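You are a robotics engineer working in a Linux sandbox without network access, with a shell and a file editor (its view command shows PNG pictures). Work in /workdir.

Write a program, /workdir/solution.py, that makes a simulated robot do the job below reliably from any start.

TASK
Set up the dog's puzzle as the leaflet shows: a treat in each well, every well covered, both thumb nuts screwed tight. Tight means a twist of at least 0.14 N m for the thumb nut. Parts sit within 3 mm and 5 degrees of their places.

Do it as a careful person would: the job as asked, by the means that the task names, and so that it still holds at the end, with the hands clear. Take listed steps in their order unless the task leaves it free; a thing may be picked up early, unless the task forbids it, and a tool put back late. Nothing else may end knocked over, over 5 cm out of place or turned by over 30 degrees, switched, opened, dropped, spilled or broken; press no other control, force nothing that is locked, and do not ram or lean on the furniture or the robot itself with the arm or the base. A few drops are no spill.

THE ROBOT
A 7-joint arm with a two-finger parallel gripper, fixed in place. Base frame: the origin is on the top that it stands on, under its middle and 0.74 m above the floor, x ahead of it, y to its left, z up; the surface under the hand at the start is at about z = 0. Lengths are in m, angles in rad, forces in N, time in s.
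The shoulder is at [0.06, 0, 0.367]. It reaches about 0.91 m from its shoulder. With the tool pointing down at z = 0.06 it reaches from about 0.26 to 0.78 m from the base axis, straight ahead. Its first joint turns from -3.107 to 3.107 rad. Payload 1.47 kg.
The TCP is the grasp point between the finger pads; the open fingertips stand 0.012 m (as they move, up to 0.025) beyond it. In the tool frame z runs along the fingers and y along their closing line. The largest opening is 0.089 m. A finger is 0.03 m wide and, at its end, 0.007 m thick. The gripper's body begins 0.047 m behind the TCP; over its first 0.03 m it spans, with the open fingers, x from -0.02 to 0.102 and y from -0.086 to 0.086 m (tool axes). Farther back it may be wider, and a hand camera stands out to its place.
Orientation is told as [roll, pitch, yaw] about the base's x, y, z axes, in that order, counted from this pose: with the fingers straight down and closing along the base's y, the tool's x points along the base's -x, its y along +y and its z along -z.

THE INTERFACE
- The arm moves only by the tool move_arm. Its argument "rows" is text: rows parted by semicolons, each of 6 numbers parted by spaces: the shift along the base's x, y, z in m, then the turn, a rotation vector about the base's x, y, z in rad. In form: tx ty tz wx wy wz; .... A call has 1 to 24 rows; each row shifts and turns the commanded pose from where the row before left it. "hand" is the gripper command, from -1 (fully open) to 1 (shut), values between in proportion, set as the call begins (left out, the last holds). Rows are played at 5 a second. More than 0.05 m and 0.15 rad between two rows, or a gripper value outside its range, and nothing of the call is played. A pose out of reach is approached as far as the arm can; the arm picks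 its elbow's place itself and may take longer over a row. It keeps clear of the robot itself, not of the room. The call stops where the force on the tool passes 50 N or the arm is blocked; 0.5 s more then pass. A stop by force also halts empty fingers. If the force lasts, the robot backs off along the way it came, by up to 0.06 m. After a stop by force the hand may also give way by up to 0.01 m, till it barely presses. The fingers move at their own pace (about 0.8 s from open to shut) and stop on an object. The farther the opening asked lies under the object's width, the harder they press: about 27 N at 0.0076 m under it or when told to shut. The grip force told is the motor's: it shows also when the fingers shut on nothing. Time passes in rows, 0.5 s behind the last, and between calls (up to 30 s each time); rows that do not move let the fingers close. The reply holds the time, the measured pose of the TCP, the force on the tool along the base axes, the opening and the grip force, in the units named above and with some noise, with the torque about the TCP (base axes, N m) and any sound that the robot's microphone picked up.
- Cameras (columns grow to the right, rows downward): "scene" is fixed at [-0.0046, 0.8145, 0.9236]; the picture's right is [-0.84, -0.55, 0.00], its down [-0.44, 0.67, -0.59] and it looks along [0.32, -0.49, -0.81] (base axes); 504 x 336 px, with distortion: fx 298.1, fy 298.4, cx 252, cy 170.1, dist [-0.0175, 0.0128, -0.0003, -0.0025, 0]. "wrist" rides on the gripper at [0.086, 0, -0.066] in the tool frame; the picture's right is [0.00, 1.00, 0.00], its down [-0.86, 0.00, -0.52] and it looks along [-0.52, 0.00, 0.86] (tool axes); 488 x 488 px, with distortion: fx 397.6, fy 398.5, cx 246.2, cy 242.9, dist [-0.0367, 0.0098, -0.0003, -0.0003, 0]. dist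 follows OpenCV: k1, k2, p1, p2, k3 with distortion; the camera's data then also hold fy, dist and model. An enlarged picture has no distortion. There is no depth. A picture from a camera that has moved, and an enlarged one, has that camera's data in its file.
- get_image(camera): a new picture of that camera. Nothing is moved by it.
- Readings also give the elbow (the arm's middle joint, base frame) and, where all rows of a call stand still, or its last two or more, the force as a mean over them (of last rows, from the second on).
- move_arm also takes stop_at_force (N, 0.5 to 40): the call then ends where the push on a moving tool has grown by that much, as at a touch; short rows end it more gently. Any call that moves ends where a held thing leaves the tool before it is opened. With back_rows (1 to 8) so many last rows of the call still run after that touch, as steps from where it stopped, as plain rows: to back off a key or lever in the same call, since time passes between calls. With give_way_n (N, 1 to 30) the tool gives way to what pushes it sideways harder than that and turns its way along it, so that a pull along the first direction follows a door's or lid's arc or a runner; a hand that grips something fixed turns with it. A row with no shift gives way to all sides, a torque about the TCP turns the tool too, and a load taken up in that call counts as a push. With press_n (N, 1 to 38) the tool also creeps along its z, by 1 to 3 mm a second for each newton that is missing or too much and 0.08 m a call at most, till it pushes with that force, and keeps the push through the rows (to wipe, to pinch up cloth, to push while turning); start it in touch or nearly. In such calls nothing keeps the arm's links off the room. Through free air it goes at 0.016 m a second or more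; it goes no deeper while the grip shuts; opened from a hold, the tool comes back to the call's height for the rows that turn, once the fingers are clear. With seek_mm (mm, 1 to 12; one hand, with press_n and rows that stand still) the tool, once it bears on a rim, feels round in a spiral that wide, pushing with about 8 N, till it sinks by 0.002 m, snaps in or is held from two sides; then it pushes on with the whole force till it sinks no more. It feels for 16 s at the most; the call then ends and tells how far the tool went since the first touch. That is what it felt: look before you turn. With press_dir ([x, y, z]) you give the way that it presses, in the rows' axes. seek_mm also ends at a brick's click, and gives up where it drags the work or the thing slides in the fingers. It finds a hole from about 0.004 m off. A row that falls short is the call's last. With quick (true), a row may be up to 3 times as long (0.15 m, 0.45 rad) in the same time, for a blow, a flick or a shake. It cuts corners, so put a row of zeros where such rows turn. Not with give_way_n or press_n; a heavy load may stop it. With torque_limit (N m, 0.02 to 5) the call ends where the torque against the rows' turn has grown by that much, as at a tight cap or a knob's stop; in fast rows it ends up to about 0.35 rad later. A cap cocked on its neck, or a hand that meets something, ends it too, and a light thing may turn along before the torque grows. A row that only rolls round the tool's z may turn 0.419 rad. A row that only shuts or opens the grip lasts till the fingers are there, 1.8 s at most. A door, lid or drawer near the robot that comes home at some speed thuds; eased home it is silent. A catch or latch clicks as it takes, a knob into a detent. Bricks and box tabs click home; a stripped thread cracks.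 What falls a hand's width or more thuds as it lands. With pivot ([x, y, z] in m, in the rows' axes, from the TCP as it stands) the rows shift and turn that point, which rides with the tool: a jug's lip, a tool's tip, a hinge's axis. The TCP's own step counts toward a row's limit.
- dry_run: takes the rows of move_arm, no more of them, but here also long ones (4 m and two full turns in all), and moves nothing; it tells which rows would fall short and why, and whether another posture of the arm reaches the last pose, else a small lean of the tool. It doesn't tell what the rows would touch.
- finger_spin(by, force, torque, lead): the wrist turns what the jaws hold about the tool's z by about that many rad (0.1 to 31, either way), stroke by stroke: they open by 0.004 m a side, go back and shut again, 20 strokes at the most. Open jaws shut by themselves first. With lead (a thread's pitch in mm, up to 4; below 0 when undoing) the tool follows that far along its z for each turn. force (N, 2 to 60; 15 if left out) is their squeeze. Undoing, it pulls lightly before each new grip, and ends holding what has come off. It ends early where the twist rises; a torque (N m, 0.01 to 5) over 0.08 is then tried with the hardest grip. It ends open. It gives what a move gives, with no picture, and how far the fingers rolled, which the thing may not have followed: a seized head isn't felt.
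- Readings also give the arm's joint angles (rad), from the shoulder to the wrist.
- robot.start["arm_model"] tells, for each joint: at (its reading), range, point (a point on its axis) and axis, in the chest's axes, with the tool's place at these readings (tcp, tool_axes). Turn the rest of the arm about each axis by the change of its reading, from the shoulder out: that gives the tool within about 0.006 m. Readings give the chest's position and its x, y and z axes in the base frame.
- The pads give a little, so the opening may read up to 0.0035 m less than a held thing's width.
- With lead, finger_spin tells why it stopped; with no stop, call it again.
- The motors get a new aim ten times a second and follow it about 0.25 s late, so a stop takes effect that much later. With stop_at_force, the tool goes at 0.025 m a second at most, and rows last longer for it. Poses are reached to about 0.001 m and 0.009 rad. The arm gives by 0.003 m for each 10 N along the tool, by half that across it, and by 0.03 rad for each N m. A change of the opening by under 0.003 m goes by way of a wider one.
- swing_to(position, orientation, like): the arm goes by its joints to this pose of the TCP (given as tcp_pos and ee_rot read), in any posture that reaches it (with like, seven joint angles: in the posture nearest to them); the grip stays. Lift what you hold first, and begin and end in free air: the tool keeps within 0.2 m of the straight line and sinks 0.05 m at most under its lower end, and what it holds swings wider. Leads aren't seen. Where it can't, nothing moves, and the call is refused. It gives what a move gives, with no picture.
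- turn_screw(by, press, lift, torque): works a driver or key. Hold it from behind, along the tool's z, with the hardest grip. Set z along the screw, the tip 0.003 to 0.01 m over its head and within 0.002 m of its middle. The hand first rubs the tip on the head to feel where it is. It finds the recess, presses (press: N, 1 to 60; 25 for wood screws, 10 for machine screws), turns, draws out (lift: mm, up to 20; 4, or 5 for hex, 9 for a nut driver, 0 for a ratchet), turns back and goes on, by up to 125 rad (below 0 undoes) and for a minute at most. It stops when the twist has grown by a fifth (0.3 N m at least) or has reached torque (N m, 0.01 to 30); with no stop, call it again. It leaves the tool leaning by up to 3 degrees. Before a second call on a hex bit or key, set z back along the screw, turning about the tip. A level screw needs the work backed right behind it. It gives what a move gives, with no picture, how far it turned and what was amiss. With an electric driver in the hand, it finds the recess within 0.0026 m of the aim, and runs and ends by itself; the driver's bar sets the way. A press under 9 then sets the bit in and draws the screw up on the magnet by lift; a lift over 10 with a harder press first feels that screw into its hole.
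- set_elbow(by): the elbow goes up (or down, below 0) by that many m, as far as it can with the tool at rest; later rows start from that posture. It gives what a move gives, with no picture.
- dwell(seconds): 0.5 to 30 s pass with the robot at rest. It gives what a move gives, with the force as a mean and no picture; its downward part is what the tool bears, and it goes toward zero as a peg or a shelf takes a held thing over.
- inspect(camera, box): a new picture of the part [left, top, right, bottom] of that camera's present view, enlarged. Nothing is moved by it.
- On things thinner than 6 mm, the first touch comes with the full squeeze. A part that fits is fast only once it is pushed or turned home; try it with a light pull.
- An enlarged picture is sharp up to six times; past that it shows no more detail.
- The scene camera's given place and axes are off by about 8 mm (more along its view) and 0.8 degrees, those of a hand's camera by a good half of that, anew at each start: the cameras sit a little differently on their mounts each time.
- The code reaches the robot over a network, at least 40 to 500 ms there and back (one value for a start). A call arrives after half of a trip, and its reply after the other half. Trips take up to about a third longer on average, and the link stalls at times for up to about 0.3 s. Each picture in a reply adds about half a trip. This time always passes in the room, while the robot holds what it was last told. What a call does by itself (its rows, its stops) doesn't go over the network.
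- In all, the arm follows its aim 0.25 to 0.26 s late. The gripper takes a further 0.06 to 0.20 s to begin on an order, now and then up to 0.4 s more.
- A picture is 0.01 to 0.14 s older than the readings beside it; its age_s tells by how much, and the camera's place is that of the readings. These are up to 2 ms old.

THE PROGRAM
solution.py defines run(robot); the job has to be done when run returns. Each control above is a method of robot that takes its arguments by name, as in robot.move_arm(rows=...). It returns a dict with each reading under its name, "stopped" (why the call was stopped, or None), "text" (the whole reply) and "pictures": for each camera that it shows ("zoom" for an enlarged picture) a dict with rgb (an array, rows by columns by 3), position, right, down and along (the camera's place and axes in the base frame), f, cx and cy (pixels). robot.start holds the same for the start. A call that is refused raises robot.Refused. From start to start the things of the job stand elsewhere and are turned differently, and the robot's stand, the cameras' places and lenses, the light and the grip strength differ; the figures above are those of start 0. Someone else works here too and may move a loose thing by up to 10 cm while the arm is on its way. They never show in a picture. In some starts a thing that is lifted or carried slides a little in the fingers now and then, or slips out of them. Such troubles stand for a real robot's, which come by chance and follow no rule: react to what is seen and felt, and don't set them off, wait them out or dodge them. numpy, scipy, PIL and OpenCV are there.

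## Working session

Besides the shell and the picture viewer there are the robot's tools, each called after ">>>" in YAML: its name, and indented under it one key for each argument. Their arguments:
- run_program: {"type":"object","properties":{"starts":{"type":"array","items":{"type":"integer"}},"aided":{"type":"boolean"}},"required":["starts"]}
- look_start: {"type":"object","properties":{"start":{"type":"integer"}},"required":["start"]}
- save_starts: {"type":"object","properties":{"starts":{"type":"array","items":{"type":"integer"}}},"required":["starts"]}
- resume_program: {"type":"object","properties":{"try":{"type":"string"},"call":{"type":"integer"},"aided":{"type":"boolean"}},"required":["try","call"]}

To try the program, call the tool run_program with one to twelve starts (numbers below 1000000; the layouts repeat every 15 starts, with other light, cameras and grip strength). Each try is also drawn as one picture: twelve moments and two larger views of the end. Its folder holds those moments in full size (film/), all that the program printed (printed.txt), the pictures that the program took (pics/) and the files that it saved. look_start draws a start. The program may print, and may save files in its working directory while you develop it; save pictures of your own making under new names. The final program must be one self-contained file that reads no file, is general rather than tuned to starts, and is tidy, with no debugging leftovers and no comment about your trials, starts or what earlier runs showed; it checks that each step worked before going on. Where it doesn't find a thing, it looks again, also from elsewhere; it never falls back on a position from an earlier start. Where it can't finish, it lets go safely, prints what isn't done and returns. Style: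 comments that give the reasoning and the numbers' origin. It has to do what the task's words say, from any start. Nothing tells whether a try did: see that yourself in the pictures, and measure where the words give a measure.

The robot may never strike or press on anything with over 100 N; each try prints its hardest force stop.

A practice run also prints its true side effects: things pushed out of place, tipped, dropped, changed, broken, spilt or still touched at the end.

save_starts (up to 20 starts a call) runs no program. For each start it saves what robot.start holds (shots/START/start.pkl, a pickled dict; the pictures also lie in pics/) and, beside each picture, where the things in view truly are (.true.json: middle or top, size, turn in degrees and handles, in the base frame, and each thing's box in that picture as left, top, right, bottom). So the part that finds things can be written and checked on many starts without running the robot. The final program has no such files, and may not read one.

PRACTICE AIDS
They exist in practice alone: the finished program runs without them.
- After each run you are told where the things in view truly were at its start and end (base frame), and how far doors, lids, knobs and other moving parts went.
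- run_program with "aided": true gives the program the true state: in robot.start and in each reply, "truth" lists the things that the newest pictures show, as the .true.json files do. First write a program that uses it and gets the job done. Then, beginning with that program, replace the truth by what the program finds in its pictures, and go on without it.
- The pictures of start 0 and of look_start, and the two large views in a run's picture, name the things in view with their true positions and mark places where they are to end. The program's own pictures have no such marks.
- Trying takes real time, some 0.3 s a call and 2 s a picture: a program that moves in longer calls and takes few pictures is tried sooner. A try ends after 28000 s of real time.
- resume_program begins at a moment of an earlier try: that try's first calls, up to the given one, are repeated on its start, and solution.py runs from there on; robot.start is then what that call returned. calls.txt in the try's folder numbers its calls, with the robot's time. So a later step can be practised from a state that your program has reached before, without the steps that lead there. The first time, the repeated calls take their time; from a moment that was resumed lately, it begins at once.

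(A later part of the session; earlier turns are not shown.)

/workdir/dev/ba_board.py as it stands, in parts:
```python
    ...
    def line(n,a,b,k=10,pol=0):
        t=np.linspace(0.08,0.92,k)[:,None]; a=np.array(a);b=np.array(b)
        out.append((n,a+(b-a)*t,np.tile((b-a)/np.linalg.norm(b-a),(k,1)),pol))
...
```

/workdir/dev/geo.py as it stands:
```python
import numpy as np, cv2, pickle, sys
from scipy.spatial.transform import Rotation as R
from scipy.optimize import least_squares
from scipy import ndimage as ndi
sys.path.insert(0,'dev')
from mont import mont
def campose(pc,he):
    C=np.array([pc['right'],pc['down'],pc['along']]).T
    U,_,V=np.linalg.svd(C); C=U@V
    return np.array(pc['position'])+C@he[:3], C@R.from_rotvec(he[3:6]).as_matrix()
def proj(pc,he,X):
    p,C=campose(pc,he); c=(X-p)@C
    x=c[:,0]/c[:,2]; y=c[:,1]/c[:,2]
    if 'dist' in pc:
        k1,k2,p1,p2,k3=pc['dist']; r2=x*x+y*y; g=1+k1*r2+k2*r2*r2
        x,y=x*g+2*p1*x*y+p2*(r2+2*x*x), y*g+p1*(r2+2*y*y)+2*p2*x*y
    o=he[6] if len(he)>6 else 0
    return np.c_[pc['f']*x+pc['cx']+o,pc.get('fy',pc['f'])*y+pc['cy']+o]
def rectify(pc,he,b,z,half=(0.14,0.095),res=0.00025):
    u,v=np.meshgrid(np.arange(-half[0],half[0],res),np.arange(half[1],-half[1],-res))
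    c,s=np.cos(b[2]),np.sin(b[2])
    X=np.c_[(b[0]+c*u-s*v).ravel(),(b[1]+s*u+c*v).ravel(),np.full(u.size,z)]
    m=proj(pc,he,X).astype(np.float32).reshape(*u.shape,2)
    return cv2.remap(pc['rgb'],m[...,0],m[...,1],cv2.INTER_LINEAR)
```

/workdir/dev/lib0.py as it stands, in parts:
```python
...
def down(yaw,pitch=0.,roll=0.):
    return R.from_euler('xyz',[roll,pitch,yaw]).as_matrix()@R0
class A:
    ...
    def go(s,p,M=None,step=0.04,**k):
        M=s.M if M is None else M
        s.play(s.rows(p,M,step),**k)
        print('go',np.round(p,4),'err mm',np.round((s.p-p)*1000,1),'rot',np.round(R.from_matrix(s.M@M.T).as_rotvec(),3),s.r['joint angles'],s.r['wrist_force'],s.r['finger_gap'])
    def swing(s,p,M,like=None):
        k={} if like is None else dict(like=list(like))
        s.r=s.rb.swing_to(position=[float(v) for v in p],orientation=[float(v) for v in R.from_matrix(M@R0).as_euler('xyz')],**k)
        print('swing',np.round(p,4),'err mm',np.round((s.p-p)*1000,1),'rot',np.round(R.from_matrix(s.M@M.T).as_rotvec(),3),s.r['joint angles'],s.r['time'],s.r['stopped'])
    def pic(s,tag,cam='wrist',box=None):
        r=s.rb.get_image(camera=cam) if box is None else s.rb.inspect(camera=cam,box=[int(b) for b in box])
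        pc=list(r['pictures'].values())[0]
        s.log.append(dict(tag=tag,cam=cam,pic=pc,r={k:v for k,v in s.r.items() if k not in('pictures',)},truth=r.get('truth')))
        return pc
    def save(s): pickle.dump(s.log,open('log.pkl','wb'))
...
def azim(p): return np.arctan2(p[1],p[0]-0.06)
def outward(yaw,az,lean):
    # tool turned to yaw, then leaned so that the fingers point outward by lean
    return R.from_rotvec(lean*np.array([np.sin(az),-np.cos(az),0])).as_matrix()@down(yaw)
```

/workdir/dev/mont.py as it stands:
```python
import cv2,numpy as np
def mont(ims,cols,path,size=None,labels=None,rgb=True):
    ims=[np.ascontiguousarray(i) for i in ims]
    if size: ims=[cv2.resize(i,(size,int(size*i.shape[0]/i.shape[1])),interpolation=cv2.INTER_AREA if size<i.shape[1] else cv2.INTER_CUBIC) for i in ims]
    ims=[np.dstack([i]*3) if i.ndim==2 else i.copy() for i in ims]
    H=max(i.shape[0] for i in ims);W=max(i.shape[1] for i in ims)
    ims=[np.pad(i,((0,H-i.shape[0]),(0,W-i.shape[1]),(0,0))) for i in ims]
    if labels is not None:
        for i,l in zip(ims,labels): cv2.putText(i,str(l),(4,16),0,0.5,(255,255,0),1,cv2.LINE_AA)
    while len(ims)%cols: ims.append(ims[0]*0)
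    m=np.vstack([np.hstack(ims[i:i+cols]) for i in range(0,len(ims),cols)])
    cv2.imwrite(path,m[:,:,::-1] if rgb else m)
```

View /workdir/my/a.png

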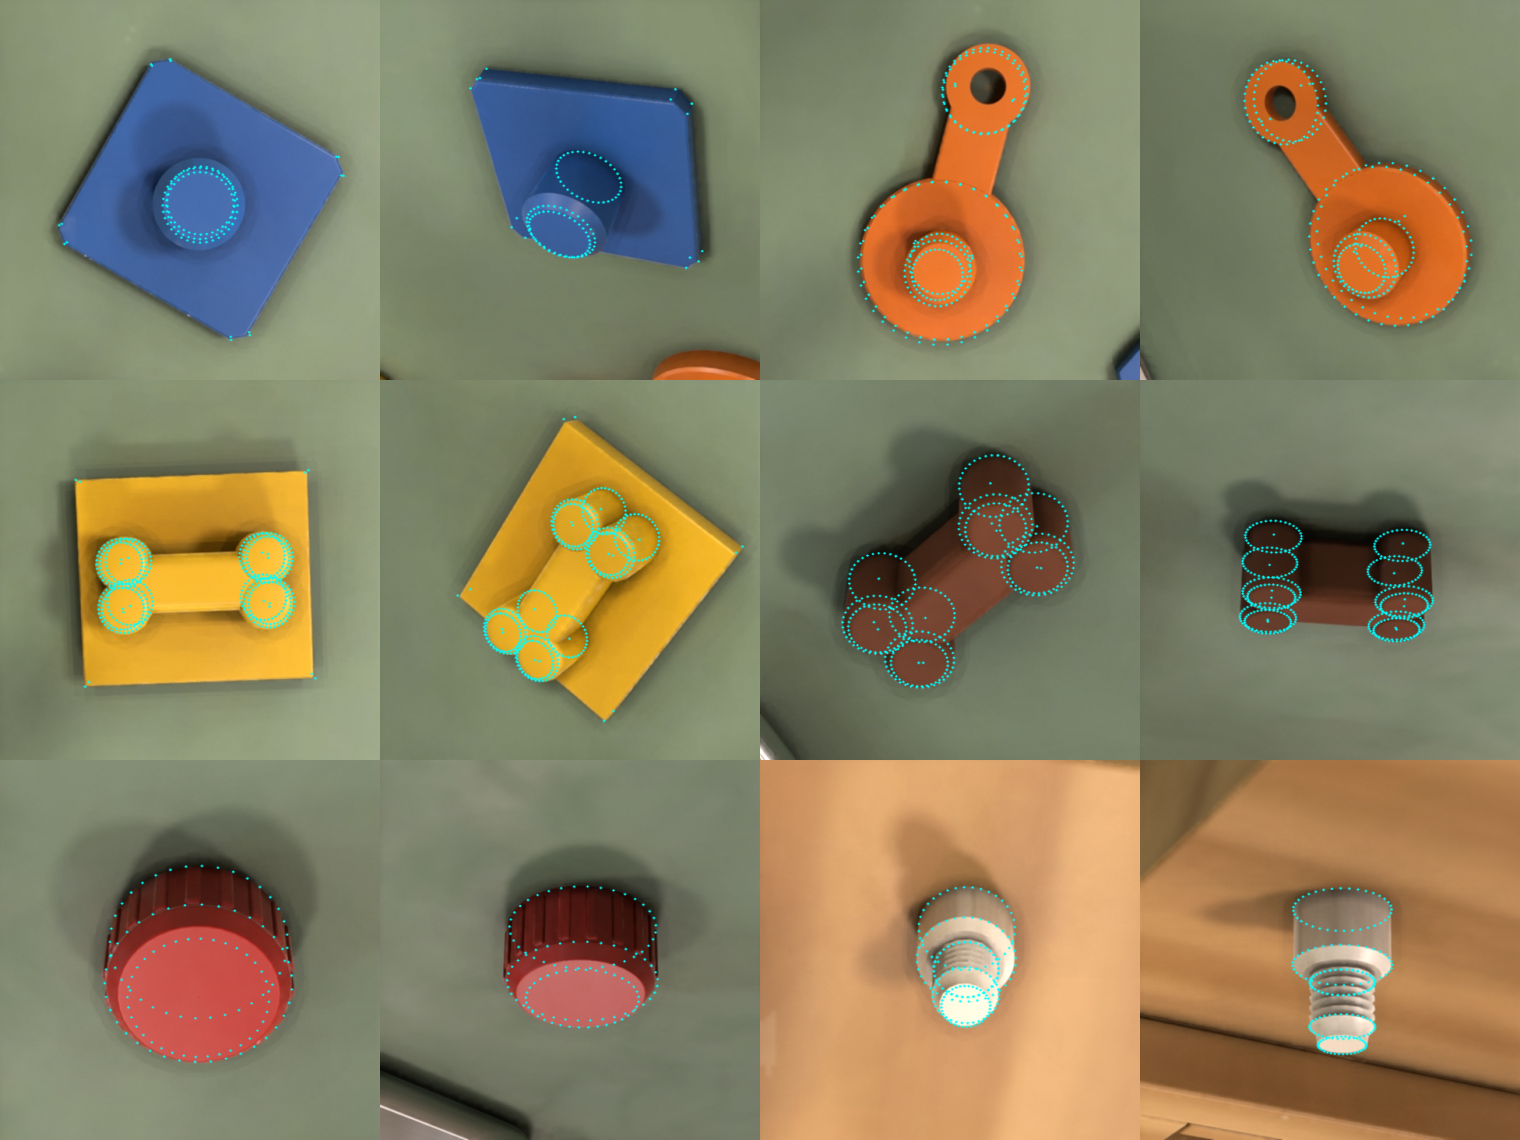

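```bash
cd /workdir; cat > dev/obst.py <<'EOF'
from geo import *
import json
he=np.r_[np.zeros(6),-0.5]
ims=[]
for i in (0,1,7,9):
    pc=pickle.load(open(f'shots/{i}/start.pkl','rb'))['pictures']['scene']
    im=rectify(pc,he,[0,0,0],0.1,half=(0.25,0.2),res=0.00125)
    for k in range(-2,3): cv2.line(im,(200+80*k,0),(200+80*k,320),(255,0,0),1); cv2.line(im,(0,160+80*k),(400,160+80*k),(255,0,0),1)
    ims.append(im)
for i in (1,4,8,12):
    pc=pickle.load(open(f'shots/{i}/start.pkl','rb'))['pictures']['scene']
    t=[t for t in json.load(open(f'shots/{i}/pics/000_scene.true.json'))['things'] if 'leaflet' in t['name']][0]
    Q=R.from_euler('z',t['yaw'],degrees=True).as_matrix()
    im=cv2.resize(pc['rgb'],None,fx=2,fy=2,interpolation=cv2.INTER_CUBIC)
    for back,col in((0.02,(255,0,0)),(0.06,(0,0,255))):
        X=np.array([[-.21,-.0965,0],[.21,-.0965,0],[.21,back,.265],[-.21,back,.265]])@Q.T+[*t['centre'][:2],0]
        u=(proj(pc,he,X)+.5)*2; cv2.polylines(im,[u.astype(np.int32)],True,col,1)
    X=np.array([[-.21,-.0965,0],[.21,-.0965,0],[.21,.0965,0],[-.21,.0965,0]])@Q.T+[*t['centre'][:2],0]
    cv2.polylines(im,[((proj(pc,he,X)+.5)*2).astype(np.int32)],True,(0,255,0),1)
    c=u.mean(0).astype(int); im=np.pad(im,((200,200),(200,200),(0,0)))
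    ims.append(im[c[1]+40:c[1]+360,c[0]:c[0]+400])
mont(ims,4,'my/a.png')
EOF
python3 dev/obst.py
cat > dev/col.py <<'EOF'
from geo import *
import json
he=np.r_[np.zeros(6),-0.5]
rows={}
for i in range(35):
  s=pickle.load(open(f'shots/{i}/start.pkl','rb'))
  for cam in('scene','wrist'):
    pc=s['pictures'][cam]; f=pc['rgb'].astype(float)
    g=(f[...,1]>1.04*f[...,0])&(f[...,1]>1.04*f[...,2])
    if g.mean()<0.05: print('little green',i,cam,g.mean()); continue
    m=np.median(f[g],0); rows.setdefault('table '+cam,[]).append([m[0]/m[1],m[2]/m[1],m[1],g.mean()])
    f=f/m*[0.82,1,0.8]
    for t in json.load(open(f'shots/{i}/pics/000_{cam}.true.json'))['things']:
        if 'box' not in t or 'leaflet' in t['name']: continue
        l,tp,r,b=t['box']
        if l<0 or tp<0 or r>f.shape[1] or b>f.shape[0]: continue
        p=f[tp:b,l:r].reshape(-1,3); c=p/p.sum(1,keepdims=True); d=np.linalg.norm(c-np.array([0.82,1,0.8])/2.62,axis=1)
        q=np.median(p[d>np.percentile(d,70)],0); h=cv2.cvtColor(q.astype(np.float32)[None,None],cv2.COLOR_RGB2HSV)[0,0]
        rows.setdefault(t['name']+' '+cam,[]).append([(h[0]+90)%360-90,h[1],h[2]])
np.set_printoptions(precision=2,suppress=True,linewidth=200)
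for k in sorted(rows): print(k,len(rows[k]),*np.percentile(rows[k],[0,5,50,95,100],axis=0).T)
EOF
python3 dev/col.py
```

```text
bone block scene 35 [45.23 45.58 46.6  47.67 49.1 ] [0.69 0.82 0.86 0.9  0.9 ] [0.89 0.93 1.07 1.27 1.28]
bone block wrist 15 [44.16 44.72 46.17 47.35 47.65] [0.85 0.85 0.87 0.92 0.92] [0.71 0.74 1.02 1.25 1.31]
bone treat scene 171 [17.13 20.02 23.48 28.4  34.66] [0.44 0.47 0.54 0.63 0.79] [0.21 0.33 0.53 0.77 0.87]
bone treat wrist 34 [19.46 19.73 20.99 23.07 24.24] [0.53 0.53 0.55 0.61 0.67] [0.26 0.38 0.76 0.87 0.9 ]
puzzle board scene 35 [33.79 34.86 36.9  39.97 41.36] [0.44 0.49 0.55 0.61 0.65] [0.65 0.68 0.81 0.95 1.05]
puzzle board wrist 2 [35.73 35.77 36.16 36.55 36.59] [0.56 0.56 0.58 0.61 0.61] [0.46 0.47 0.53 0.6  0.6 ]
puzzle slider scene 70 [212.27 213.18 214.96 216.03 216.24] [0.62 0.65 0.69 0.73 0.74] [0.55 0.7  0.96 1.04 1.08]
puzzle slider wrist 33 [213.52 214.03 215.01 215.92 216.01] [0.59 0.6  0.68 0.7  0.71] [0.72 0.78 0.95 1.08 1.12]
swing cover scene 70 [24.18 25.64 26.64 27.67 28.2 ] [0.75 0.78 0.83 0.85 0.87] [0.84 1.06 1.27 1.46 1.55]
swing cover wrist 29 [25.41 25.42 26.72 28.15 31.66] [0.64 0.72 0.83 0.85 0.85] [0.72 1.   1.17 1.44 1.5 ]
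table scene 35 [0.81 0.82 0.85 0.91 0.93] [0.75 0.77 0.81 0.87 0.89] [ 84.  101.2 125.  147.  155. ] [0.22 0.26 0.33 0.4  0.43]
table wrist 35 [0.79 0.81 0.85 0.91 0.92] [0.76 0.78 0.82 0.86 0.87] [ 92.   97.  121.  153.6 164. ] [0.24 0.29 0.52 0.71 0.72]
thumb nut scene 62 [ 3.16  3.76  5.19  7.4  11.22] [0.63 0.69 0.74 0.78 0.79] [0.4  0.56 0.83 1.31 1.37]
thumb nut wrist 10 [3.32 3.41 4.07 4.84 4.97] [0.67 0.68 0.74 0.77 0.77] [1.07 1.13 1.32 1.41 1.42]
treat tray scene 19 [ 35.61  36.04  46.45 178.83 190.57] [0.07 0.08 0.21 0.5  0.58] [0.57 0.57 0.69 1.07 1.35]
```

View /workdir/my/a.png

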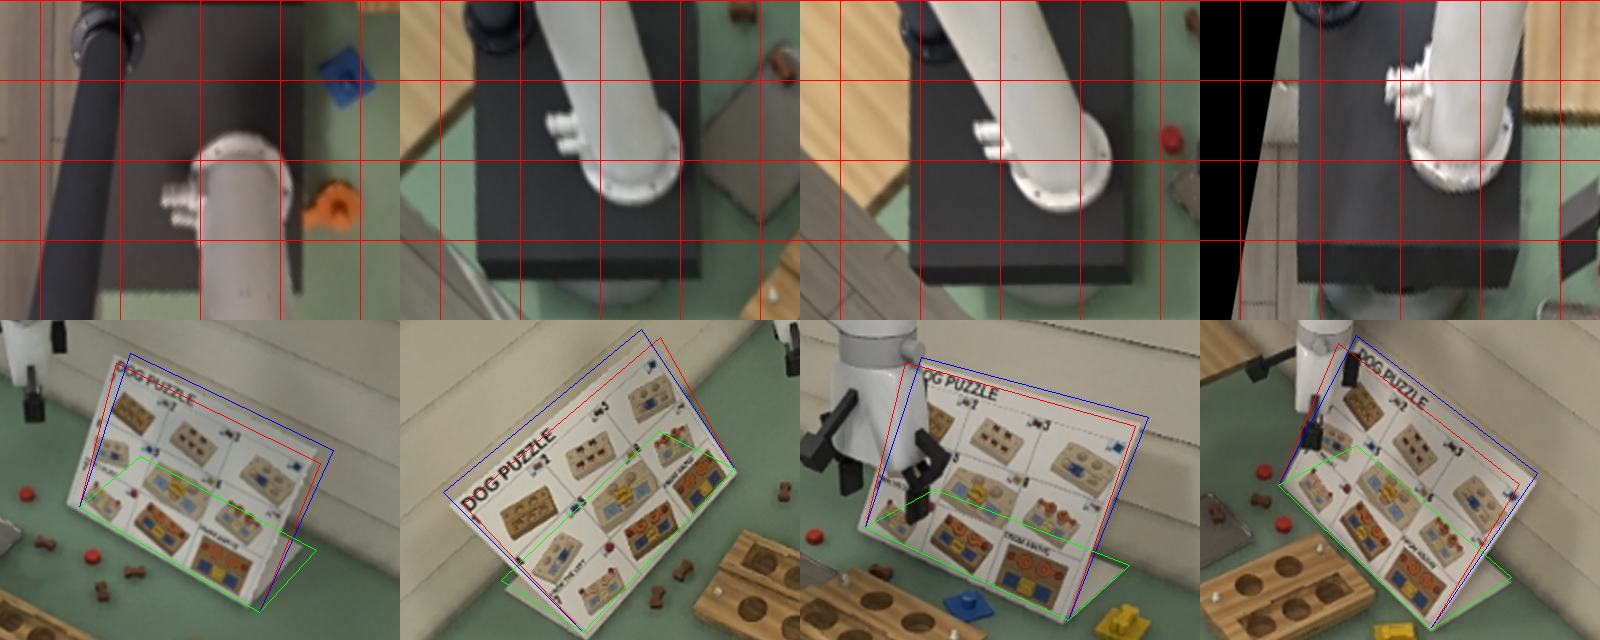

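```bash
cd /workdir; cat > dev/e5.py <<'EOF'
def run(robot):
    a=A(robot); import re
    def at(az,r,z): return np.array([0.06+r*np.cos(az),r*np.sin(az),z])
    def test(poses):
        p,M=a.p,a.M; rows=[]
        for q,N in poses: rows.append(np.r_[q-p,R.from_matrix(N@M.T).as_rotvec()]); p,M=q,N
        t=robot.dry_run(rows='; '.join(' '.join('%.5f'%v for v in r) for r in rows))['text']
        return t
    first=True
    for az in (-1.1,0,0.75):
        a.swing(at(az,0.35,0.2),down(az+np.pi),like=[az,0,0,2,0,1,0])
        for rel in (0,1.3):
            for lean in (0,-0.25,-0.5,-0.75):
                M=outward(az+np.pi+rel,az,lean); rs=np.arange(0.30,0.08,-0.01)
                t=test([(at(az,0.33,0.04),M)]+[(at(az,r,0.03),M) for r in rs])
                m=re.search(r'row (\d+)',t)
                print(az,rel,lean,round(rs[int(m.group(1))-2],2) if m else 'all',re.sub(r'row [\d, ]+\(','(',t)[18:70])
    az=0; a.swing(at(az,0.5,0.2),down(az+np.pi),like=[az,0,0,2,0,1,0])
    for lean in (0,0.2,0.4,0.6,0.8,1.0):
        M=outward(az+np.pi,az,lean); rs=np.arange(0.68,0.90,0.01)
        t=test([(at(az,0.6,0.04),M)]+[(at(az,r,0.035),M) for r in rs]); m=re.search(r'row (\d+)',t)
        print(lean,round(rs[int(m.group(1))-2],2) if m else 'all',re.sub(r'row [\d, ]+\(','(',t)[18:90])
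    print(test([(at(0,0.4,0.2),a.M)]))
    for az in (0,-0.8,-1.57,-0.8,0,0.8,1.57):
        a.go(at(az,0.36,0.49),outward(az+np.pi,az,0.7))
        if az not in [l['tag'] for l in a.log]: a.pic(az)
    a.save()
EOF
cat dev/lib0.py dev/e5.py > solution.py
```

```text
(no output)
```

>>> run_program:
  starts: [4]
  aided: true

```text
start 4: the program ran to its end; ended at 27 s after 47 calls; force stops 0; side effects: none; picture: runs/010_start4/film.png
truly, at the start (base frame, m): puzzle board middle [0.431, 0.123, 0.025], turned -40.0 degrees; bone treat middle [0.593, 0.009, 0.008], turned 46.0 degrees; bone treat middle [0.337, -0.043, 0.008], turned 67.0 degrees; bone treat middle [0.61, 0.263, 0.012], turned 137.0 degrees; bone treat middle [0.642, 0.052, 0.008], turned -106.0 degrees; bone treat middle [0.385, -0.12, 0.008], turned -108.0 degrees; puzzle slider middle [0.175, 0.108, 0.014], turned -7.0 degrees; swing cover middle [0.142, -0.15, 0.015], turned -146.0 degrees; puzzle slider middle [0.247, 0.002, 0.014], turned 79.0 degrees; swing cover middle [0.181, -0.281, 0.015], turned 108.0 degrees; bone block middle [0.29, -0.164, 0.016], turned -114.0 degrees; thumb nut middle [0.737, 0.355, 0.008], turned -124.0 degrees; thumb nut middle [0.783, 0.322, 0.008], turned -61.0 degrees; dog puzzle leaflet middle [0.681, -0.112, 0.133], turned -135.0 degrees
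truly, at the end (base frame, m): puzzle board middle [0.431, 0.123, 0.025], turned -40.0 degrees; bone treat middle [0.593, 0.009, 0.008], turned 46.0 degrees; bone treat middle [0.337, -0.043, 0.008], turned 67.0 degrees; bone treat middle [0.61, 0.263, 0.012], turned 137.0 degrees; bone treat middle [0.642, 0.052, 0.008], turned -106.0 degrees; bone treat middle [0.385, -0.12, 0.008], turned -108.0 degrees; puzzle slider middle [0.175, 0.108, 0.014], turned -7.0 degrees; swing cover middle [0.142, -0.15, 0.015], turned -146.0 degrees; puzzle slider middle [0.247, 0.002, 0.014], turned 79.0 degrees; swing cover middle [0.181, -0.281, 0.015], turned 108.0 degrees; bone block middle [0.29, -0.164, 0.016], turned -114.0 degrees; thumb nut middle [0.737, 0.355, 0.008], turned -124.0 degrees; thumb nut middle [0.783, 0.322, 0.008], turned -61.0 degrees
 body; short 
0 1.3 -0.75 0.12 (row 20: the arm would meet the robot's body; short 
swing [0.3161 0.2386 0.2   ] err mm [-0.3  0.6 -0.1] rot [ 0.001 -0.001  0.001] [0.707, -0.182, 0.045, 2.646, 0.014, 0.677, -0.009] 8.0 None
0.75 0 0 0.19 (row 13: the arm would meet the robot's body; short 
0.75 0 -0.25 0.17 (row 15: the arm would meet the robot's body; short 
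0.75 0 -0.5 0.16 (row 16: the arm would meet the robot's body; short 
0.75 0 -0.75 0.14 (row 18: the arm would meet the robot's body; short 
0.75 1.3 0 0.21 (row 11: the arm would meet the robot's body; short 
0.75 1.3 -0.25 0.18 (row 14: the arm would meet the robot's body; short 
0.75 1.3 -0.5 0.17 (row 15: the arm would meet the robot's body; short 
0.75 1.3 -0.75 0.16 (row 16: the arm would meet the robot's body; short 
swing [0.56 0.   0.2 ] err mm [ 0.4 -0.5 -0.1] rot [-0.002  0.    -0.002] [0.0, 0.269, 0.0, 2.093, -0.003, 0.78, 0.003] 10.2 None
0 0.73 (row 7: the arm is stretched; short by 0.01 m and 0.0 rad; no clear post
0.2 0.77 (row 11: the arm is stretched; short by 0.006 m and 0.0 rad; no clear po
0.4 0.81 (row 15: the arm is stretched; short by 0.008 m and 0.0 rad; no clear po
0.6 0.84 (row 18: the arm is stretched; short by 0.011 m and 0.0 rad; no clear po
0.8 0.85 (row 19: the arm is stretched; short by 0.007 m and 0.0 rad; no clear po
1.0 0.85 (row 19: the arm is stretched; short by 0.007 m and 0.0 rad; no clear po
every row is in reach
go [0.42 0.   0.49] err mm [-1.6  0.9 -0.3] rot [-0.001 -0.003 -0.001] [0.0, -0.948, 0.003, 2.604, -0.002, 0.782, 0.003] [-0.5, -0.5, 0.1] 0.0888
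go [ 0.3108 -0.2582  0.49  ] err mm [ 2.4  0.3 -1.7] rot [0.007 0.    0.009] [-0.564, -0.942, -0.164, 2.588, -0.255, 0.805, 0.197] [-1.2, 0.4, 0.4] 0.0888
go [ 0.0603 -0.36    0.49  ] err mm [0.6 0.9 1.8] rot [-0.     0.002 -0.003] [-0.892, -1.056, -0.414, 2.546, -0.707, 0.991, 0.553] [-0.3, -0.3, -0.6] 0.0888
go [ 0.3108 -0.2582  0.49  ] err mm [-2.8 -1.2  0.4] rot [-0.    -0.002 -0.003] [-0.389, -0.988, -0.283, 2.578, -0.459, 0.862, 0.353] [0.3, 0.9, 0.4] 0.0888
go [0.42 0.   0.49] err mm [ 0.4 -0.8 -2.7] rot [-0.     0.002  0.   ] [0.155, -0.942, -0.113, 2.599, -0.182, 0.789, 0.138] [-0.5, 1.0, 0.1] 0.0888
go [0.3108 0.2582 0.49  ] err mm [ 0.1  2.3 -0.8] rot [-0.002  0.001  0.002] [0.735, -0.932, 0.051, 2.595, 0.077, 0.78, -0.056] [-0.2, 0.4, 0.1] 0.0888
go [0.0603 0.36   0.49  ] err mm [-1.  -2.1  1.2] rot [ 0.     0.002 -0.003] [1.281, -0.967, 0.202, 2.585, 0.325, 0.829, -0.246] [0.4, 0.5, 0.0] 0.0888
```

```bash
cd /workdir; head -22 runs/*_start4/printed.txt | cut -c1-90; python3 -c "
import sys,glob; sys.path.insert(0,'dev')
from mont import *; import pickle
L=pickle.load(open(sorted(glob.glob('runs/*/log.pkl'))[-1],'rb'))
mont([l['pic']['rgb'] for l in L],5,'my/a.png',size=330)
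"
```

```text
swing [ 0.2188 -0.3119  0.2   ] err mm [ 0.1 -0.1  0.1] rot [-0.001  0.002  0.004] [-1.007
-1.1 0 0 0.18 (row 14: the arm would meet the robot's body; short 
-1.1 0 -0.25 0.15 (row 17: the arm would meet the robot's body; short 
-1.1 0 -0.5 0.14 (row 18: the arm would meet the robot's body; short 
-1.1 0 -0.75 0.13 (row 19: the arm would meet the robot's body; short 
-1.1 1.3 0 0.22 (row 10: the arm would meet the robot's body; short 
-1.1 1.3 -0.25 0.2 (row 12: the arm would meet the robot's body; short 
-1.1 1.3 -0.5 0.19 (row 13: the arm would meet the robot's body; short 
-1.1 1.3 -0.75 0.19 (row 13: the arm would meet the robot's body; short 
swing [0.41 0.   0.2 ] err mm [ 0.   0.6 -0.2] rot [-0.003 -0.     0.006] [-0.01, -0.182, 
0 0 0 0.13 (row 19: the arm would meet the robot's body; short 
0 0 -0.25 0.11 (row 21: joint 4 at its end (1 is at the shoulder); 
0 0 -0.5 0.09 (row 23: the arm would meet the robot's body; short 
0 0 -0.75 all ach
0 1.3 0 0.16 (row 16: the arm would meet the robot's body; short 
0 1.3 -0.25 0.14 (row 18: the arm would meet the robot's body; short 
0 1.3 -0.5 0.12 (row 20: the arm would meet the robot's body; short 
0 1.3 -0.75 0.12 (row 20: the arm would meet the robot's body; short 
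swing [0.3161 0.2386 0.2   ] err mm [-0.3  0.6 -0.1] rot [ 0.001 -0.001  0.001] [0.707, -0
0.75 0 0 0.19 (row 13: the arm would meet the robot's body; short 
0.75 0 -0.25 0.17 (row 15: the arm would meet the robot's body; short 
0.75 0 -0.5 0.16 (row 16: the arm would meet the robot's body; short 
```

View /workdir/my/a.png

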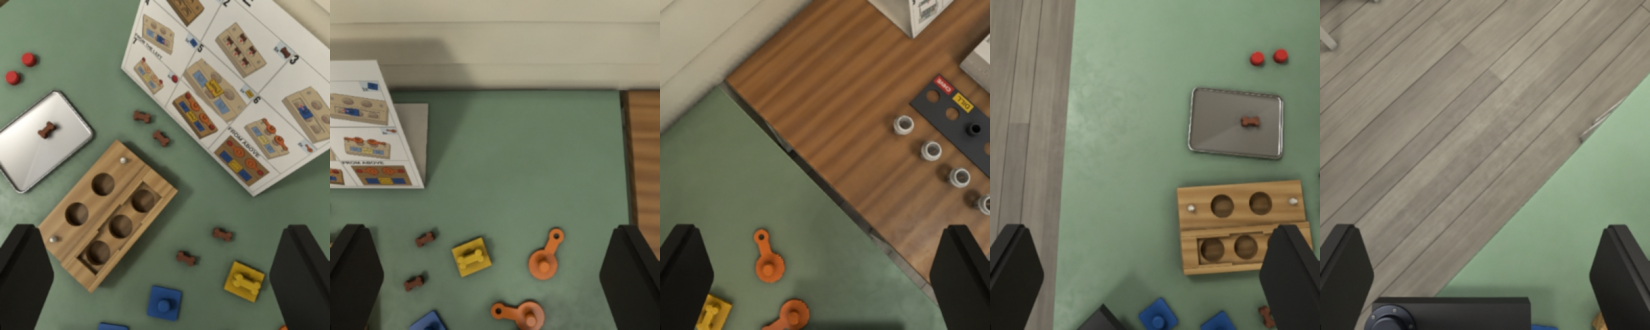

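```bash
cd /workdir; cat > dev/e6.py <<'EOF'
def run(robot):
    a=A(robot)
    def at(az,r,z): return np.array([0.06+r*np.cos(az),r*np.sin(az),z])
    az0=azim(a.p); r0=np.hypot(a.p[0]-0.06,a.p[1])
    a.go(a.p+[0,0,0.06]); a.go(at(az0,min(r0,0.38),0.47))
    azs=[-1.5,-0.75,0,0.75,1.5]
    if az0>0: azs=azs[::-1]
    for i,az in enumerate(azs):
        p,M=at(az,0.37,0.52),outward(az+np.pi,az,0.62)
        if i==0:
            try: a.swing(at(az0,0.37,0.52),outward(az0+np.pi,az0,0.62),like=[az0,-0.8,0,2.5,0,0.9,0])
            except robot.Refused as e: print('REFUSED',e)
        a.swing(p,M,like=[az,-0.8,0,2.5,0,0.9,0])
        a.r=robot.dwell(seconds=0.5)
        a.pic(az)
    a.save()
EOF
cat dev/lib0.py dev/e6.py > solution.py; sed -i 's/print(\(.go\|.swing\)/(\1/' solution.py
```

```text
(no output)
```

>>> run_program:
  starts: [0,2,5,6,9,10,11,12]

```text
start 0: the program crashed; ended at 6 s after 4 calls; force stops 0; side effects: none; picture: runs/011_start0/film.png
truly, at the start (base frame, m): puzzle board middle [0.3, 0.297, 0.025], turned -89.0 degrees; bone treat middle [0.223, 0.683, 0.008], turned 106.0 degrees; bone treat middle [0.155, 0.23, 0.008], turned 106.0 degrees; bone treat middle [0.222, 0.552, 0.012], turned 90.0 degrees; bone treat middle [0.157, 0.383, 0.008], turned -61.0 degrees; bone treat middle [0.144, 0.493, 0.008], turned 103.0 degrees; puzzle slider middle [0.449, -0.118, 0.014], turned 28.0 degrees; swing cover middle [0.179, -0.131, 0.015], turned 22.0 degrees; puzzle slider middle [0.212, 0.048, 0.014], turned 122.0 degrees; swing cover middle [0.411, 0.042, 0.015], turned 57.0 degrees; bone block middle [0.463, 0.222, 0.016], turned -95.0 degrees; thumb nut middle [0.418, 0.679, 0.008], turned -134.0 degrees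; thumb nut middle [0.476, 0.461, 0.008], turned -92.0 degrees
truly, at the end (base frame, m): puzzle board middle [0.3, 0.297, 0.025], turned -89.0 degrees; bone treat middle [0.223, 0.683, 0.008], turned 106.0 degrees; bone treat middle [0.155, 0.23, 0.008], turned 106.0 degrees; bone treat middle [0.222, 0.552, 0.012], turned 90.0 degrees; bone treat middle [0.157, 0.383, 0.008], turned -61.0 degrees; bone treat middle [0.144, 0.493, 0.008], turned 103.0 degrees; puzzle slider middle [0.449, -0.118, 0.014], turned 28.0 degrees; swing cover middle [0.179, -0.131, 0.015], turned 22.0 degrees; puzzle slider middle [0.212, 0.048, 0.014], turned 122.0 degrees; swing cover middle [0.411, 0.042, 0.015], turned 57.0 degrees; bone block middle [0.463, 0.222, 0.016], turned -95.0 degrees; thumb nut middle [0.418, 0.679, 0.008], turned -134.0 degrees; thumb nut middle [0.476, 0.461, 0.008], turned -92.0 degrees
Traceback (most recent call last):
  File "solution.py", line 58, in run
    a.swing(p,M,like=[az,-0.8,0,2.5,0,0.9,0])
    ~~~~~~~^^^^^^^^^^^^^^^^^^^^^^^^^^^^^^^^^^
  File "solution.py", line 29, in swing
    s.r=s.rb.swing_to(position=[float(v) for v in p],orientation=[float(v) for v in R.from_matrix(M@R0).as_euler('xyz')],**k)
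        ~~~~~~~~~~~~~^^^^^^^^^^^^^^^^^^^^^^^^^^^^^^^^^^^^^^^^^^^^^^^^^^^^^^^^^^^^^^^^^^^^^^^^^^^^^^^^^^^^^^^^^^^^^^^^^^^^^^^^
Refused: it found no way there; nothing moved

start 2: the program crashed; ended at 6 s after 4 calls; force stops 0; side effects: none; picture: runs/011_start2/film.png
truly, at the start (base frame, m): puzzle board middle [0.389, -0.035, 0.025], turned -45.0 degrees; bone treat middle [0.234, 0.386, 0.008], turned 41.0 degrees; bone treat middle [0.365, 0.203, 0.008], turned -178.0 degrees; bone treat middle [0.184, -0.169, 0.008], turned -88.0 degrees; bone treat middle [0.401, 0.134, 0.008], turned 49.0 degrees; bone treat middle [0.542, 0.029, 0.008], turned 81.0 degrees; puzzle slider middle [0.39, -0.241, 0.014], turned -52.0 degrees; swing cover middle [0.809, -0.273, 0.015], turned -169.0 degrees; puzzle slider middle [0.514, -0.208, 0.014], turned -105.0 degrees; swing cover middle [0.792, -0.108, 0.015], turned -169.0 degrees; bone block middle [0.632, -0.075, 0.016], turned 20.0 degrees; thumb nut middle [0.356, 0.272, 0.008], turned -46.0 degrees
truly, at the end (base frame, m): puzzle board middle [0.389, -0.035, 0.025], turned -45.0 degrees; bone treat middle [0.184, -0.169, 0.008], turned -88.0 degrees; bone treat middle [0.542, 0.029, 0.008], turned 81.0 degrees; puzzle slider middle [0.39, -0.241, 0.014], turned -52.0 degrees; swing cover middle [0.809, -0.273, 0.015], turned -169.0 degrees; puzzle slider middle [0.514, -0.208, 0.014], turned -105.0 degrees; swing cover middle [0.792, -0.108, 0.015], turned -169.0 degrees; bone block middle [0.632, -0.075, 0.016], turned 20.0 degrees; thumb nut middle [0.356, 0.272, 0.008], turned -46.0 degrees
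Traceback (most recent call last):
  File "solution.py", line 58, in run
    a.swing(p,M,like=[az,-0.8,0,2.5,0,0.9,0])
    ~~~~~~~^^^^^^^^^^^^^^^^^^^^^^^^^^^^^^^^^^
  File "solution.py", line 29, in swing
    s.r=s.rb.swing_to(position=[float(v) for v in p],orientation=[float(v) for v in R.from_matrix(M@R0).as_euler('xyz')],**k)
        ~~~~~~~~~~~~~^^^^^^^^^^^^^^^^^^^^^^^^^^^^^^^^^^^^^^^^^^^^^^^^^^^^^^^^^^^^^^^^^^^^^^^^^^^^^^^^^^^^^^^^^^^^^^^^^^^^^^^^
Refused: it found no way there; nothing moved

start 5: the program crashed; ended at 7 s after 4 calls; force stops 0; side effects: none; picture: runs/011_start5/film.png
truly, at the start (base frame, m): puzzle board middle [0.224, -0.267, 0.025], turned -167.0 degrees; bone treat middle [0.397, 0.136, 0.008], turned -110.0 degrees; bone treat middle [0.295, 0.092, 0.008], turned 9.0 degrees; bone treat middle [0.314, -0.001, 0.012], turned -95.0 degrees; bone treat middle [0.479, -0.131, 0.008], turned -11.0 degrees; puzzle slider middle [0.246, -0.504, 0.014], turned -60.0 degrees; swing cover middle [0.182, -0.774, 0.015], turned 140.0 degrees; puzzle slider middle [0.442, -0.229, 0.014], turned 26.0 degrees; swing cover middle [0.498, -0.631, 0.015], turned 30.0 degrees; bone block middle [0.385, -0.457, 0.016], turned -50.0 degrees; thumb nut middle [0.494, 0.05, 0.008], turned -98.0 degrees; thumb nut middle [0.489, 0.172, 0.008], turned 136.0 degrees; dog puzzle leaflet middle [0.624, -0.25, 0.133], turned -90.0 degrees; treat tray middle [0.305, -0.05, 0.005], turned -90.0 degrees
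truly, at the end (base frame, m): puzzle board middle [0.224, -0.267, 0.025], turned -167.0 degrees; bone treat middle [0.397, 0.136, 0.008], turned -110.0 degrees; bone treat middle [0.159, -0.059, 0.008], turned -33.0 degrees; bone treat middle [0.295, 0.092, 0.008], turned 9.0 degrees; bone treat middle [0.314, -0.001, 0.012], turned -95.0 degrees; bone treat middle [0.479, -0.131, 0.008], turned -11.0 degrees; puzzle slider middle [0.246, -0.504, 0.014], turned -60.0 degrees; swing cover middle [0.182, -0.774, 0.015], turned 140.0 degrees; puzzle slider middle [0.442, -0.229, 0.014], turned 26.0 degrees; swing cover middle [0.498, -0.631, 0.015], turned 30.0 degrees; bone block middle [0.385, -0.457, 0.016], turned -50.0 degrees; thumb nut middle [0.494, 0.05, 0.008], turned -98.0 degrees; thumb nut middle [0.489, 0.172, 0.008], turned 136.0 degrees
Traceback (most recent call last):
  File "solution.py", line 58, in run
    a.swing(p,M,like=[az,-0.8,0,2.5,0,0.9,0])
    ~~~~~~~^^^^^^^^^^^^^^^^^^^^^^^^^^^^^^^^^^
  File "solution.py", line 29, in swing
    s.r=s.rb.swing_to(position=[float(v) for v in p],orientation=[float(v) for v in R.from_matrix(M@R0).as_euler('xyz')],**k)
        ~~~~~~~~~~~~~^^^^^^^^^^^^^^^^^^^^^^^^^^^^^^^^^^^^^^^^^^^^^^^^^^^^^^^^^^^^^^^^^^^^^^^^^^^^^^^^^^^^^^^^^^^^^^^^^^^^^^^^
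Refused: it found no way there; nothing moved

start 6: the program crashed; ended at 3 s after 4 calls; force stops 0; side effects: none; picture: runs/011_start6/film.png
truly, at the start (base frame, m): puzzle board middle [0.539, -0.247, 0.025], turned -54.0 degrees; bone treat middle [0.364, 0.078, 0.012], turned -178.0 degrees; bone treat middle [0.493, 0.15, 0.008], turned 156.0 degrees; bone treat middle [0.214, 0.21, 0.008], turned 151.0 degrees; bone treat middle [0.418, 0.34, 0.008], turned 130.0 degrees; bone treat middle [0.443, 0.201, 0.008], turned -2.0 degrees; puzzle slider middle [0.751, -0.332, 0.014], turned 30.0 degrees; swing cover middle [0.647, -0.489, 0.015], turned -17.0 degrees; puzzle slider middle [0.516, 0.059, 0.014], turned 93.0 degrees; swing cover middle [0.63, -0.009, 0.015], turned -66.0 degrees; bone block middle [0.443, -0.003, 0.016], turned 38.0 degrees; thumb nut middle [0.2, -0.118, 0.008], turned 1.0 degrees; thumb nut middle [0.294, -0.168, 0.008], turned 62.0 degrees
truly, at the end (base frame, m): puzzle board middle [0.539, -0.247, 0.025], turned -54.0 degrees; bone treat middle [0.364, 0.078, 0.012], turned -178.0 degrees; bone treat middle [0.493, 0.15, 0.008], turned 156.0 degrees; bone treat middle [0.214, 0.21, 0.008], turned 151.0 degrees; bone treat middle [0.418, 0.34, 0.008], turned 130.0 degrees; bone treat middle [0.443, 0.201, 0.008], turned -2.0 degrees; puzzle slider middle [0.751, -0.332, 0.014], turned 30.0 degrees; swing cover middle [0.647, -0.489, 0.015], turned -17.0 degrees; puzzle slider middle [0.516, 0.059, 0.014], turned 93.0 degrees; swing cover middle [0.63, -0.009, 0.015], turned -66.0 degrees; bone block middle [0.443, -0.003, 0.016], turned 38.0 degrees; thumb nut middle [0.2, -0.118, 0.008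], turned 1.0 degrees; thumb nut middle [0.294, -0.168, 0.008], turned 62.0 degrees
REFUSED it found no way there; nothing moved
Traceback (most recent call last):
  File "solution.py", line 58, in run
    a.swing(p,M,like=[az,-0.8,0,2.5,0,0.9,0])
    ~~~~~~~^^^^^^^^^^^^^^^^^^^^^^^^^^^^^^^^^^
  File "solution.py", line 29, in swing
    s.r=s.rb.swing_to(position=[float(v) for v in p],orientation=[float(v) for v in R.from_matrix(M@R0).as_euler('xyz')],**k)
        ~~~~~~~~~~~~~^^^^^^^^^^^^^^^^^^^^^^^^^^^^^^^^^^^^^^^^^^^^^^^^^^^^^^^^^^^^^^^^^^^^^^^^^^^^^^^^^^^^^^^^^^^^^^^^^^^^^^^^
Refused: it found no way there; nothing moved

start 9: the program crashed; ended at 3 s after 4 calls; force stops 0; side effects: none; picture: runs/011_start9/film.png
truly, at the start (base frame, m): puzzle board middle [0.305, -0.39, 0.025], turned -92.0 degrees; bone treat middle [0.155, -0.214, 0.008], turned 45.0 degrees; bone treat middle [0.48, -0.085, 0.008], turned 101.0 degrees; bone treat middle [0.446, -0.442, 0.008], turned -47.0 degrees; bone treat middle [0.281, -0.118, 0.012], turned 113.0 degrees; bone treat middle [0.481, -0.354, 0.008], turned 43.0 degrees; puzzle slider middle [0.455, -0.523, 0.014], turned 26.0 degrees; swing cover middle [0.45, -0.691, 0.015], turned -64.0 degrees; puzzle slider middle [0.125, -0.313, 0.014], turned -114.0 degrees; swing cover middle [0.325, -0.646, 0.015], turned -62.0 degrees; bone block middle [0.146, -0.74, 0.016], turned -56.0 degrees; thumb nut middle [0.31, -0.001, 0.008], turned -79.0 degrees
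truly, at the end (base frame, m): puzzle board middle [0.305, -0.39, 0.025], turned -92.0 degrees; bone treat middle [0.155, -0.214, 0.008], turned 45.0 degrees; bone treat middle [0.48, -0.085, 0.008], turned 101.0 degrees; bone treat middle [0.446, -0.442, 0.008], turned -47.0 degrees; bone treat middle [0.281, -0.118, 0.012], turned 113.0 degrees; bone treat middle [0.481, -0.354, 0.008], turned 43.0 degrees; puzzle slider middle [0.455, -0.523, 0.014], turned 26.0 degrees; swing cover middle [0.45, -0.691, 0.015], turned -64.0 degrees; puzzle slider middle [0.125, -0.313, 0.014], turned -114.0 degrees; swing cover middle [0.325, -0.646, 0.015], turned -62.0 degrees; bone block middle [0.146, -0.74, 0.016], turned -56.0 degrees; thumb nut middle [0.31, -0.001, 0.008], turned -79.0 degrees; thumb nut middle [0.461, 0.055, 0.008], turned 104.0 degrees
REFUSED it found no way there; nothing moved
Traceback (most recent call last):
  File "solution.py", line 58, in run
    a.swing(p,M,like=[az,-0.8,0,2.5,0,0.9,0])
    ~~~~~~~^^^^^^^^^^^^^^^^^^^^^^^^^^^^^^^^^^
  File "solution.py", line 29, in swing
    s.r=s.rb.swing_to(position=[float(v) for v in p],orientation=[float(v) for v in R.from_matrix(M@R0).as_euler('xyz')],**k)
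        ~~~~~~~~~~~~~^^^^^^^^^^^^^^^^^^^^^^^^^^^^^^^^^^^^^^^^^^^^^^^^^^^^^^^^^^^^^^^^^^^^^^^^^^^^^^^^^^^^^^^^^^^^^^^^^^^^^^^^
Refused: it found no way there; nothing moved

start 10: the program crashed; ended at 6 s after 4 calls; force stops 0; side effects: none; picture: runs/011_start10/film.png
truly, at the start (base frame, m): puzzle board middle [0.328, 0.301, 0.025], turned -7.0 degrees; bone treat middle [0.188, 0.123, 0.008], turned -164.0 degrees; bone treat middle [0.268, 0.439, 0.008], turned 22.0 degrees; bone treat middle [0.195, 0.485, 0.008], turned -83.0 degrees; bone treat middle [-0.006, 0.294, 0.012], turned 71.0 degrees; bone treat middle [0.016, 0.377, 0.012], turned -124.0 degrees; puzzle slider middle [0.524, 0.121, 0.014], turned 84.0 degrees; swing cover middle [0.722, 0.18, 0.015], turned 48.0 degrees; puzzle slider middle [0.388, 0.106, 0.014], turned 39.0 degrees; swing cover middle [0.709, 0.394, 0.015], turned 18.0 degrees; bone block middle [0.585, 0.367, 0.016], turned -55.0 degrees; thumb nut middle [-0.02, 0.516, 0.008], turned 61.0 degrees; thumb nut middle [0.065, 0.477, 0.008], turned 43.0 degrees
truly, at the end (base frame, m): puzzle board middle [0.328, 0.301, 0.025], turned -7.0 degrees; bone treat middle [0.188, 0.123, 0.008], turned -164.0 degrees; bone treat middle [0.268, 0.439, 0.008], turned 22.0 degrees; bone treat middle [0.195, 0.485, 0.008], turned -83.0 degrees; bone treat middle [-0.006, 0.294, 0.012], turned 71.0 degrees; bone treat middle [0.016, 0.377, 0.012], turned -124.0 degrees; puzzle slider middle [0.524, 0.121, 0.014], turned 84.0 degrees; swing cover middle [0.722, 0.18, 0.015], turned 48.0 degrees; puzzle slider middle [0.388, 0.106, 0.014], turned 39.0 degrees; swing cover middle [0.709, 0.394, 0.015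], turned 18.0 degrees; bone block middle [0.585, 0.367, 0.016], turned -55.0 degrees; thumb nut middle [-0.02, 0.516, 0.008], turned 61.0 degrees; thumb nut middle [0.065, 0.477, 0.008], turned 43.0 degrees
Traceback (most recent call last):
  File "solution.py", line 58, in run
    a.swing(p,M,like=[az,-0.8,0,2.5,0,0.9,0])
    ~~~~~~~^^^^^^^^^^^^^^^^^^^^^^^^^^^^^^^^^^
  File "solution.py", line 29, in swing
    s.r=s.rb.swing_to(position=[float(v) for v in p],orientation=[float(v) for v in R.from_matrix(M@R0).as_euler('xyz')],**k)
        ~~~~~~~~~~~~~^^^^^^^^^^^^^^^^^^^^^^^^^^^^^^^^^^^^^^^^^^^^^^^^^^^^^^^^^^^^^^^^^^^^^^^^^^^^^^^^^^^^^^^^^^^^^^^^^^^^^^^^
Refused: it found no way there; nothing moved

start 11: the program crashed; ended at 19 s after 16 calls; force stops 0; side effects: none; picture: runs/011_start11/film.png
truly, at the start (base frame, m): puzzle board middle [0.436, 0.342, 0.025], turned 92.0 degrees; bone treat middle [0.093, 0.458, 0.008], turned 26.0 degrees; bone treat middle [0.127, 0.229, 0.012], turned 171.0 degrees; bone treat middle [0.27, 0.131, 0.008], turned 146.0 degrees; bone treat middle [0.274, 0.324, 0.008], turned -179.0 degrees; bone treat middle [0.284, 0.396, 0.008], turned 147.0 degrees; puzzle slider middle [0.595, 0.085, 0.014], turned 71.0 degrees; swing cover middle [0.738, 0.161, 0.015], turned -154.0 degrees; puzzle slider middle [0.624, 0.302, 0.014], turned 98.0 degrees; swing cover middle [0.729, 0.452, 0.015], turned -163.0 degrees; bone block middle [0.582, 0.43, 0.016], turned 75.0 degrees; thumb nut middle [-0.06, 0.365, 0.008], turned 126.0 degrees; thumb nut middle [0.155, 0.439, 0.008], turned 105.0 degrees; treat tray middle [0.104, 0.251, 0.005], turned 12.0 degrees; dog puzzle leaflet middle [0.377, 0.605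, 0.133], turned -2.0 degrees
truly, at the end (base frame, m): puzzle board middle [0.436, 0.342, 0.025], turned 92.0 degrees; bone treat middle [0.093, 0.458, 0.008], turned 26.0 degrees; bone treat middle [0.127, 0.229, 0.012], turned 171.0 degrees; bone treat middle [0.27, 0.131, 0.008], turned 146.0 degrees; bone treat middle [0.274, 0.324, 0.008], turned -179.0 degrees; bone treat middle [0.284, 0.396, 0.008], turned 147.0 degrees; puzzle slider middle [0.595, 0.085, 0.014], turned 71.0 degrees; swing cover middle [0.738, 0.161, 0.015], turned -154.0 degrees; puzzle slider middle [0.624, 0.302, 0.014], turned 98.0 degrees; swing cover middle [0.729, 0.452, 0.015], turned -163.0 degrees; bone block middle [0.582, 0.43, 0.016], turned 75.0 degrees; thumb nut middle [-0.06, 0.365, 0.008], turned 126.0 degrees; thumb nut middle [0.155, 0.439, 0.008], turned 105.0 degrees
Traceback (most recent call last):
  File "solution.py", line 58, in run
    a.swing(p,M,like=[az,-0.8,0,2.5,0,0.9,0])
    ~~~~~~~^^^^^^^^^^^^^^^^^^^^^^^^^^^^^^^^^^
  File "solution.py", line 29, in swing
    s.r=s.rb.swing_to(position=[float(v) for v in p],orientation=[float(v) for v in R.from_matrix(M@R0).as_euler('xyz')],**k)
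        ~~~~~~~~~~~~~^^^^^^^^^^^^^^^^^^^^^^^^^^^^^^^^^^^^^^^^^^^^^^^^^^^^^^^^^^^^^^^^^^^^^^^^^^^^^^^^^^^^^^^^^^^^^^^^^^^^^^^^
Refused: it found no way there; nothing moved

start 12: the program crashed; ended at 8 s after 4 calls; force stops 0; side effects: none; picture: runs/011_start12/film.png
truly, at the start (base frame, m): puzzle board middle [0.443, -0.145, 0.025], turned 41.0 degrees; bone treat middle [0.294, 0.033, 0.012], turned 116.0 degrees; bone treat middle [0.368, 0.084, 0.008], turned 170.0 degrees; bone treat middle [0.176, -0.159, 0.008], turned 180.0 degrees; bone treat middle [0.291, -0.303, 0.008], turned 143.0 degrees; bone treat middle [0.179, 0.119, 0.008], turned -46.0 degrees; puzzle slider middle [0.496, -0.389, 0.014], turned 51.0 degrees; swing cover middle [0.572, -0.53, 0.015], turned -87.0 degrees; puzzle slider middle [0.605, -0.352, 0.014], turned 15.0 degrees; swing cover middle [0.755, -0.322, 0.015], turned 15.0 degrees; bone block middle [0.641, -0.189, 0.016], turned -165.0 degrees; thumb nut middle [0.419, 0.032, 0.008], turned -15.0 degrees; thumb nut middle [0.362, 0.162, 0.008], turned -52.0 degrees; dog puzzle leaflet middle [0.617, 0.056, 0.133], turned -45.0 degrees; treat tray middle [0.251, -0.032, 0.005], turned -45.0 degrees
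truly, at the end (base frame, m): puzzle board middle [0.443, -0.145, 0.025], turned 41.0 degrees; bone treat middle [0.294, 0.033, 0.012], turned 116.0 degrees; bone treat middle [0.368, 0.084, 0.008], turned 170.0 degrees; bone treat middle [0.176, -0.159, 0.008], turned 180.0 degrees; bone treat middle [0.291, -0.303, 0.008], turned 143.0 degrees; bone treat middle [0.179, 0.119, 0.008], turned -46.0 degrees; puzzle slider middle [0.496, -0.389, 0.014], turned 51.0 degrees; swing cover middle [0.572, -0.53, 0.015], turned -87.0 degrees; puzzle slider middle [0.605, -0.352, 0.014], turned 15.0 degrees; swing cover middle [0.755, -0.322, 0.015], turned 15.0 degrees; bone block middle [0.641, -0.189, 0.016], turned -165.0 degrees; thumb nut middle [0.419, 0.032, 0.008], turned -15.0 degrees; thumb nut middle [0.362, 0.162, 0.008], turned -52.0 degrees
Traceback (most recent call last):
  File "solution.py", line 58, in run
    a.swing(p,M,like=[az,-0.8,0,2.5,0,0.9,0])
    ~~~~~~~^^^^^^^^^^^^^^^^^^^^^^^^^^^^^^^^^^
  File "solution.py", line 29, in swing
    s.r=s.rb.swing_to(position=[float(v) for v in p],orientation=[float(v) for v in R.from_matrix(M@R0).as_euler('xyz')],**k)
        ~~~~~~~~~~~~~^^^^^^^^^^^^^^^^^^^^^^^^^^^^^^^^^^^^^^^^^^^^^^^^^^^^^^^^^^^^^^^^^^^^^^^^^^^^^^^^^^^^^^^^^^^^^^^^^^^^^^^^
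Refused: it found no way there; nothing moved
```

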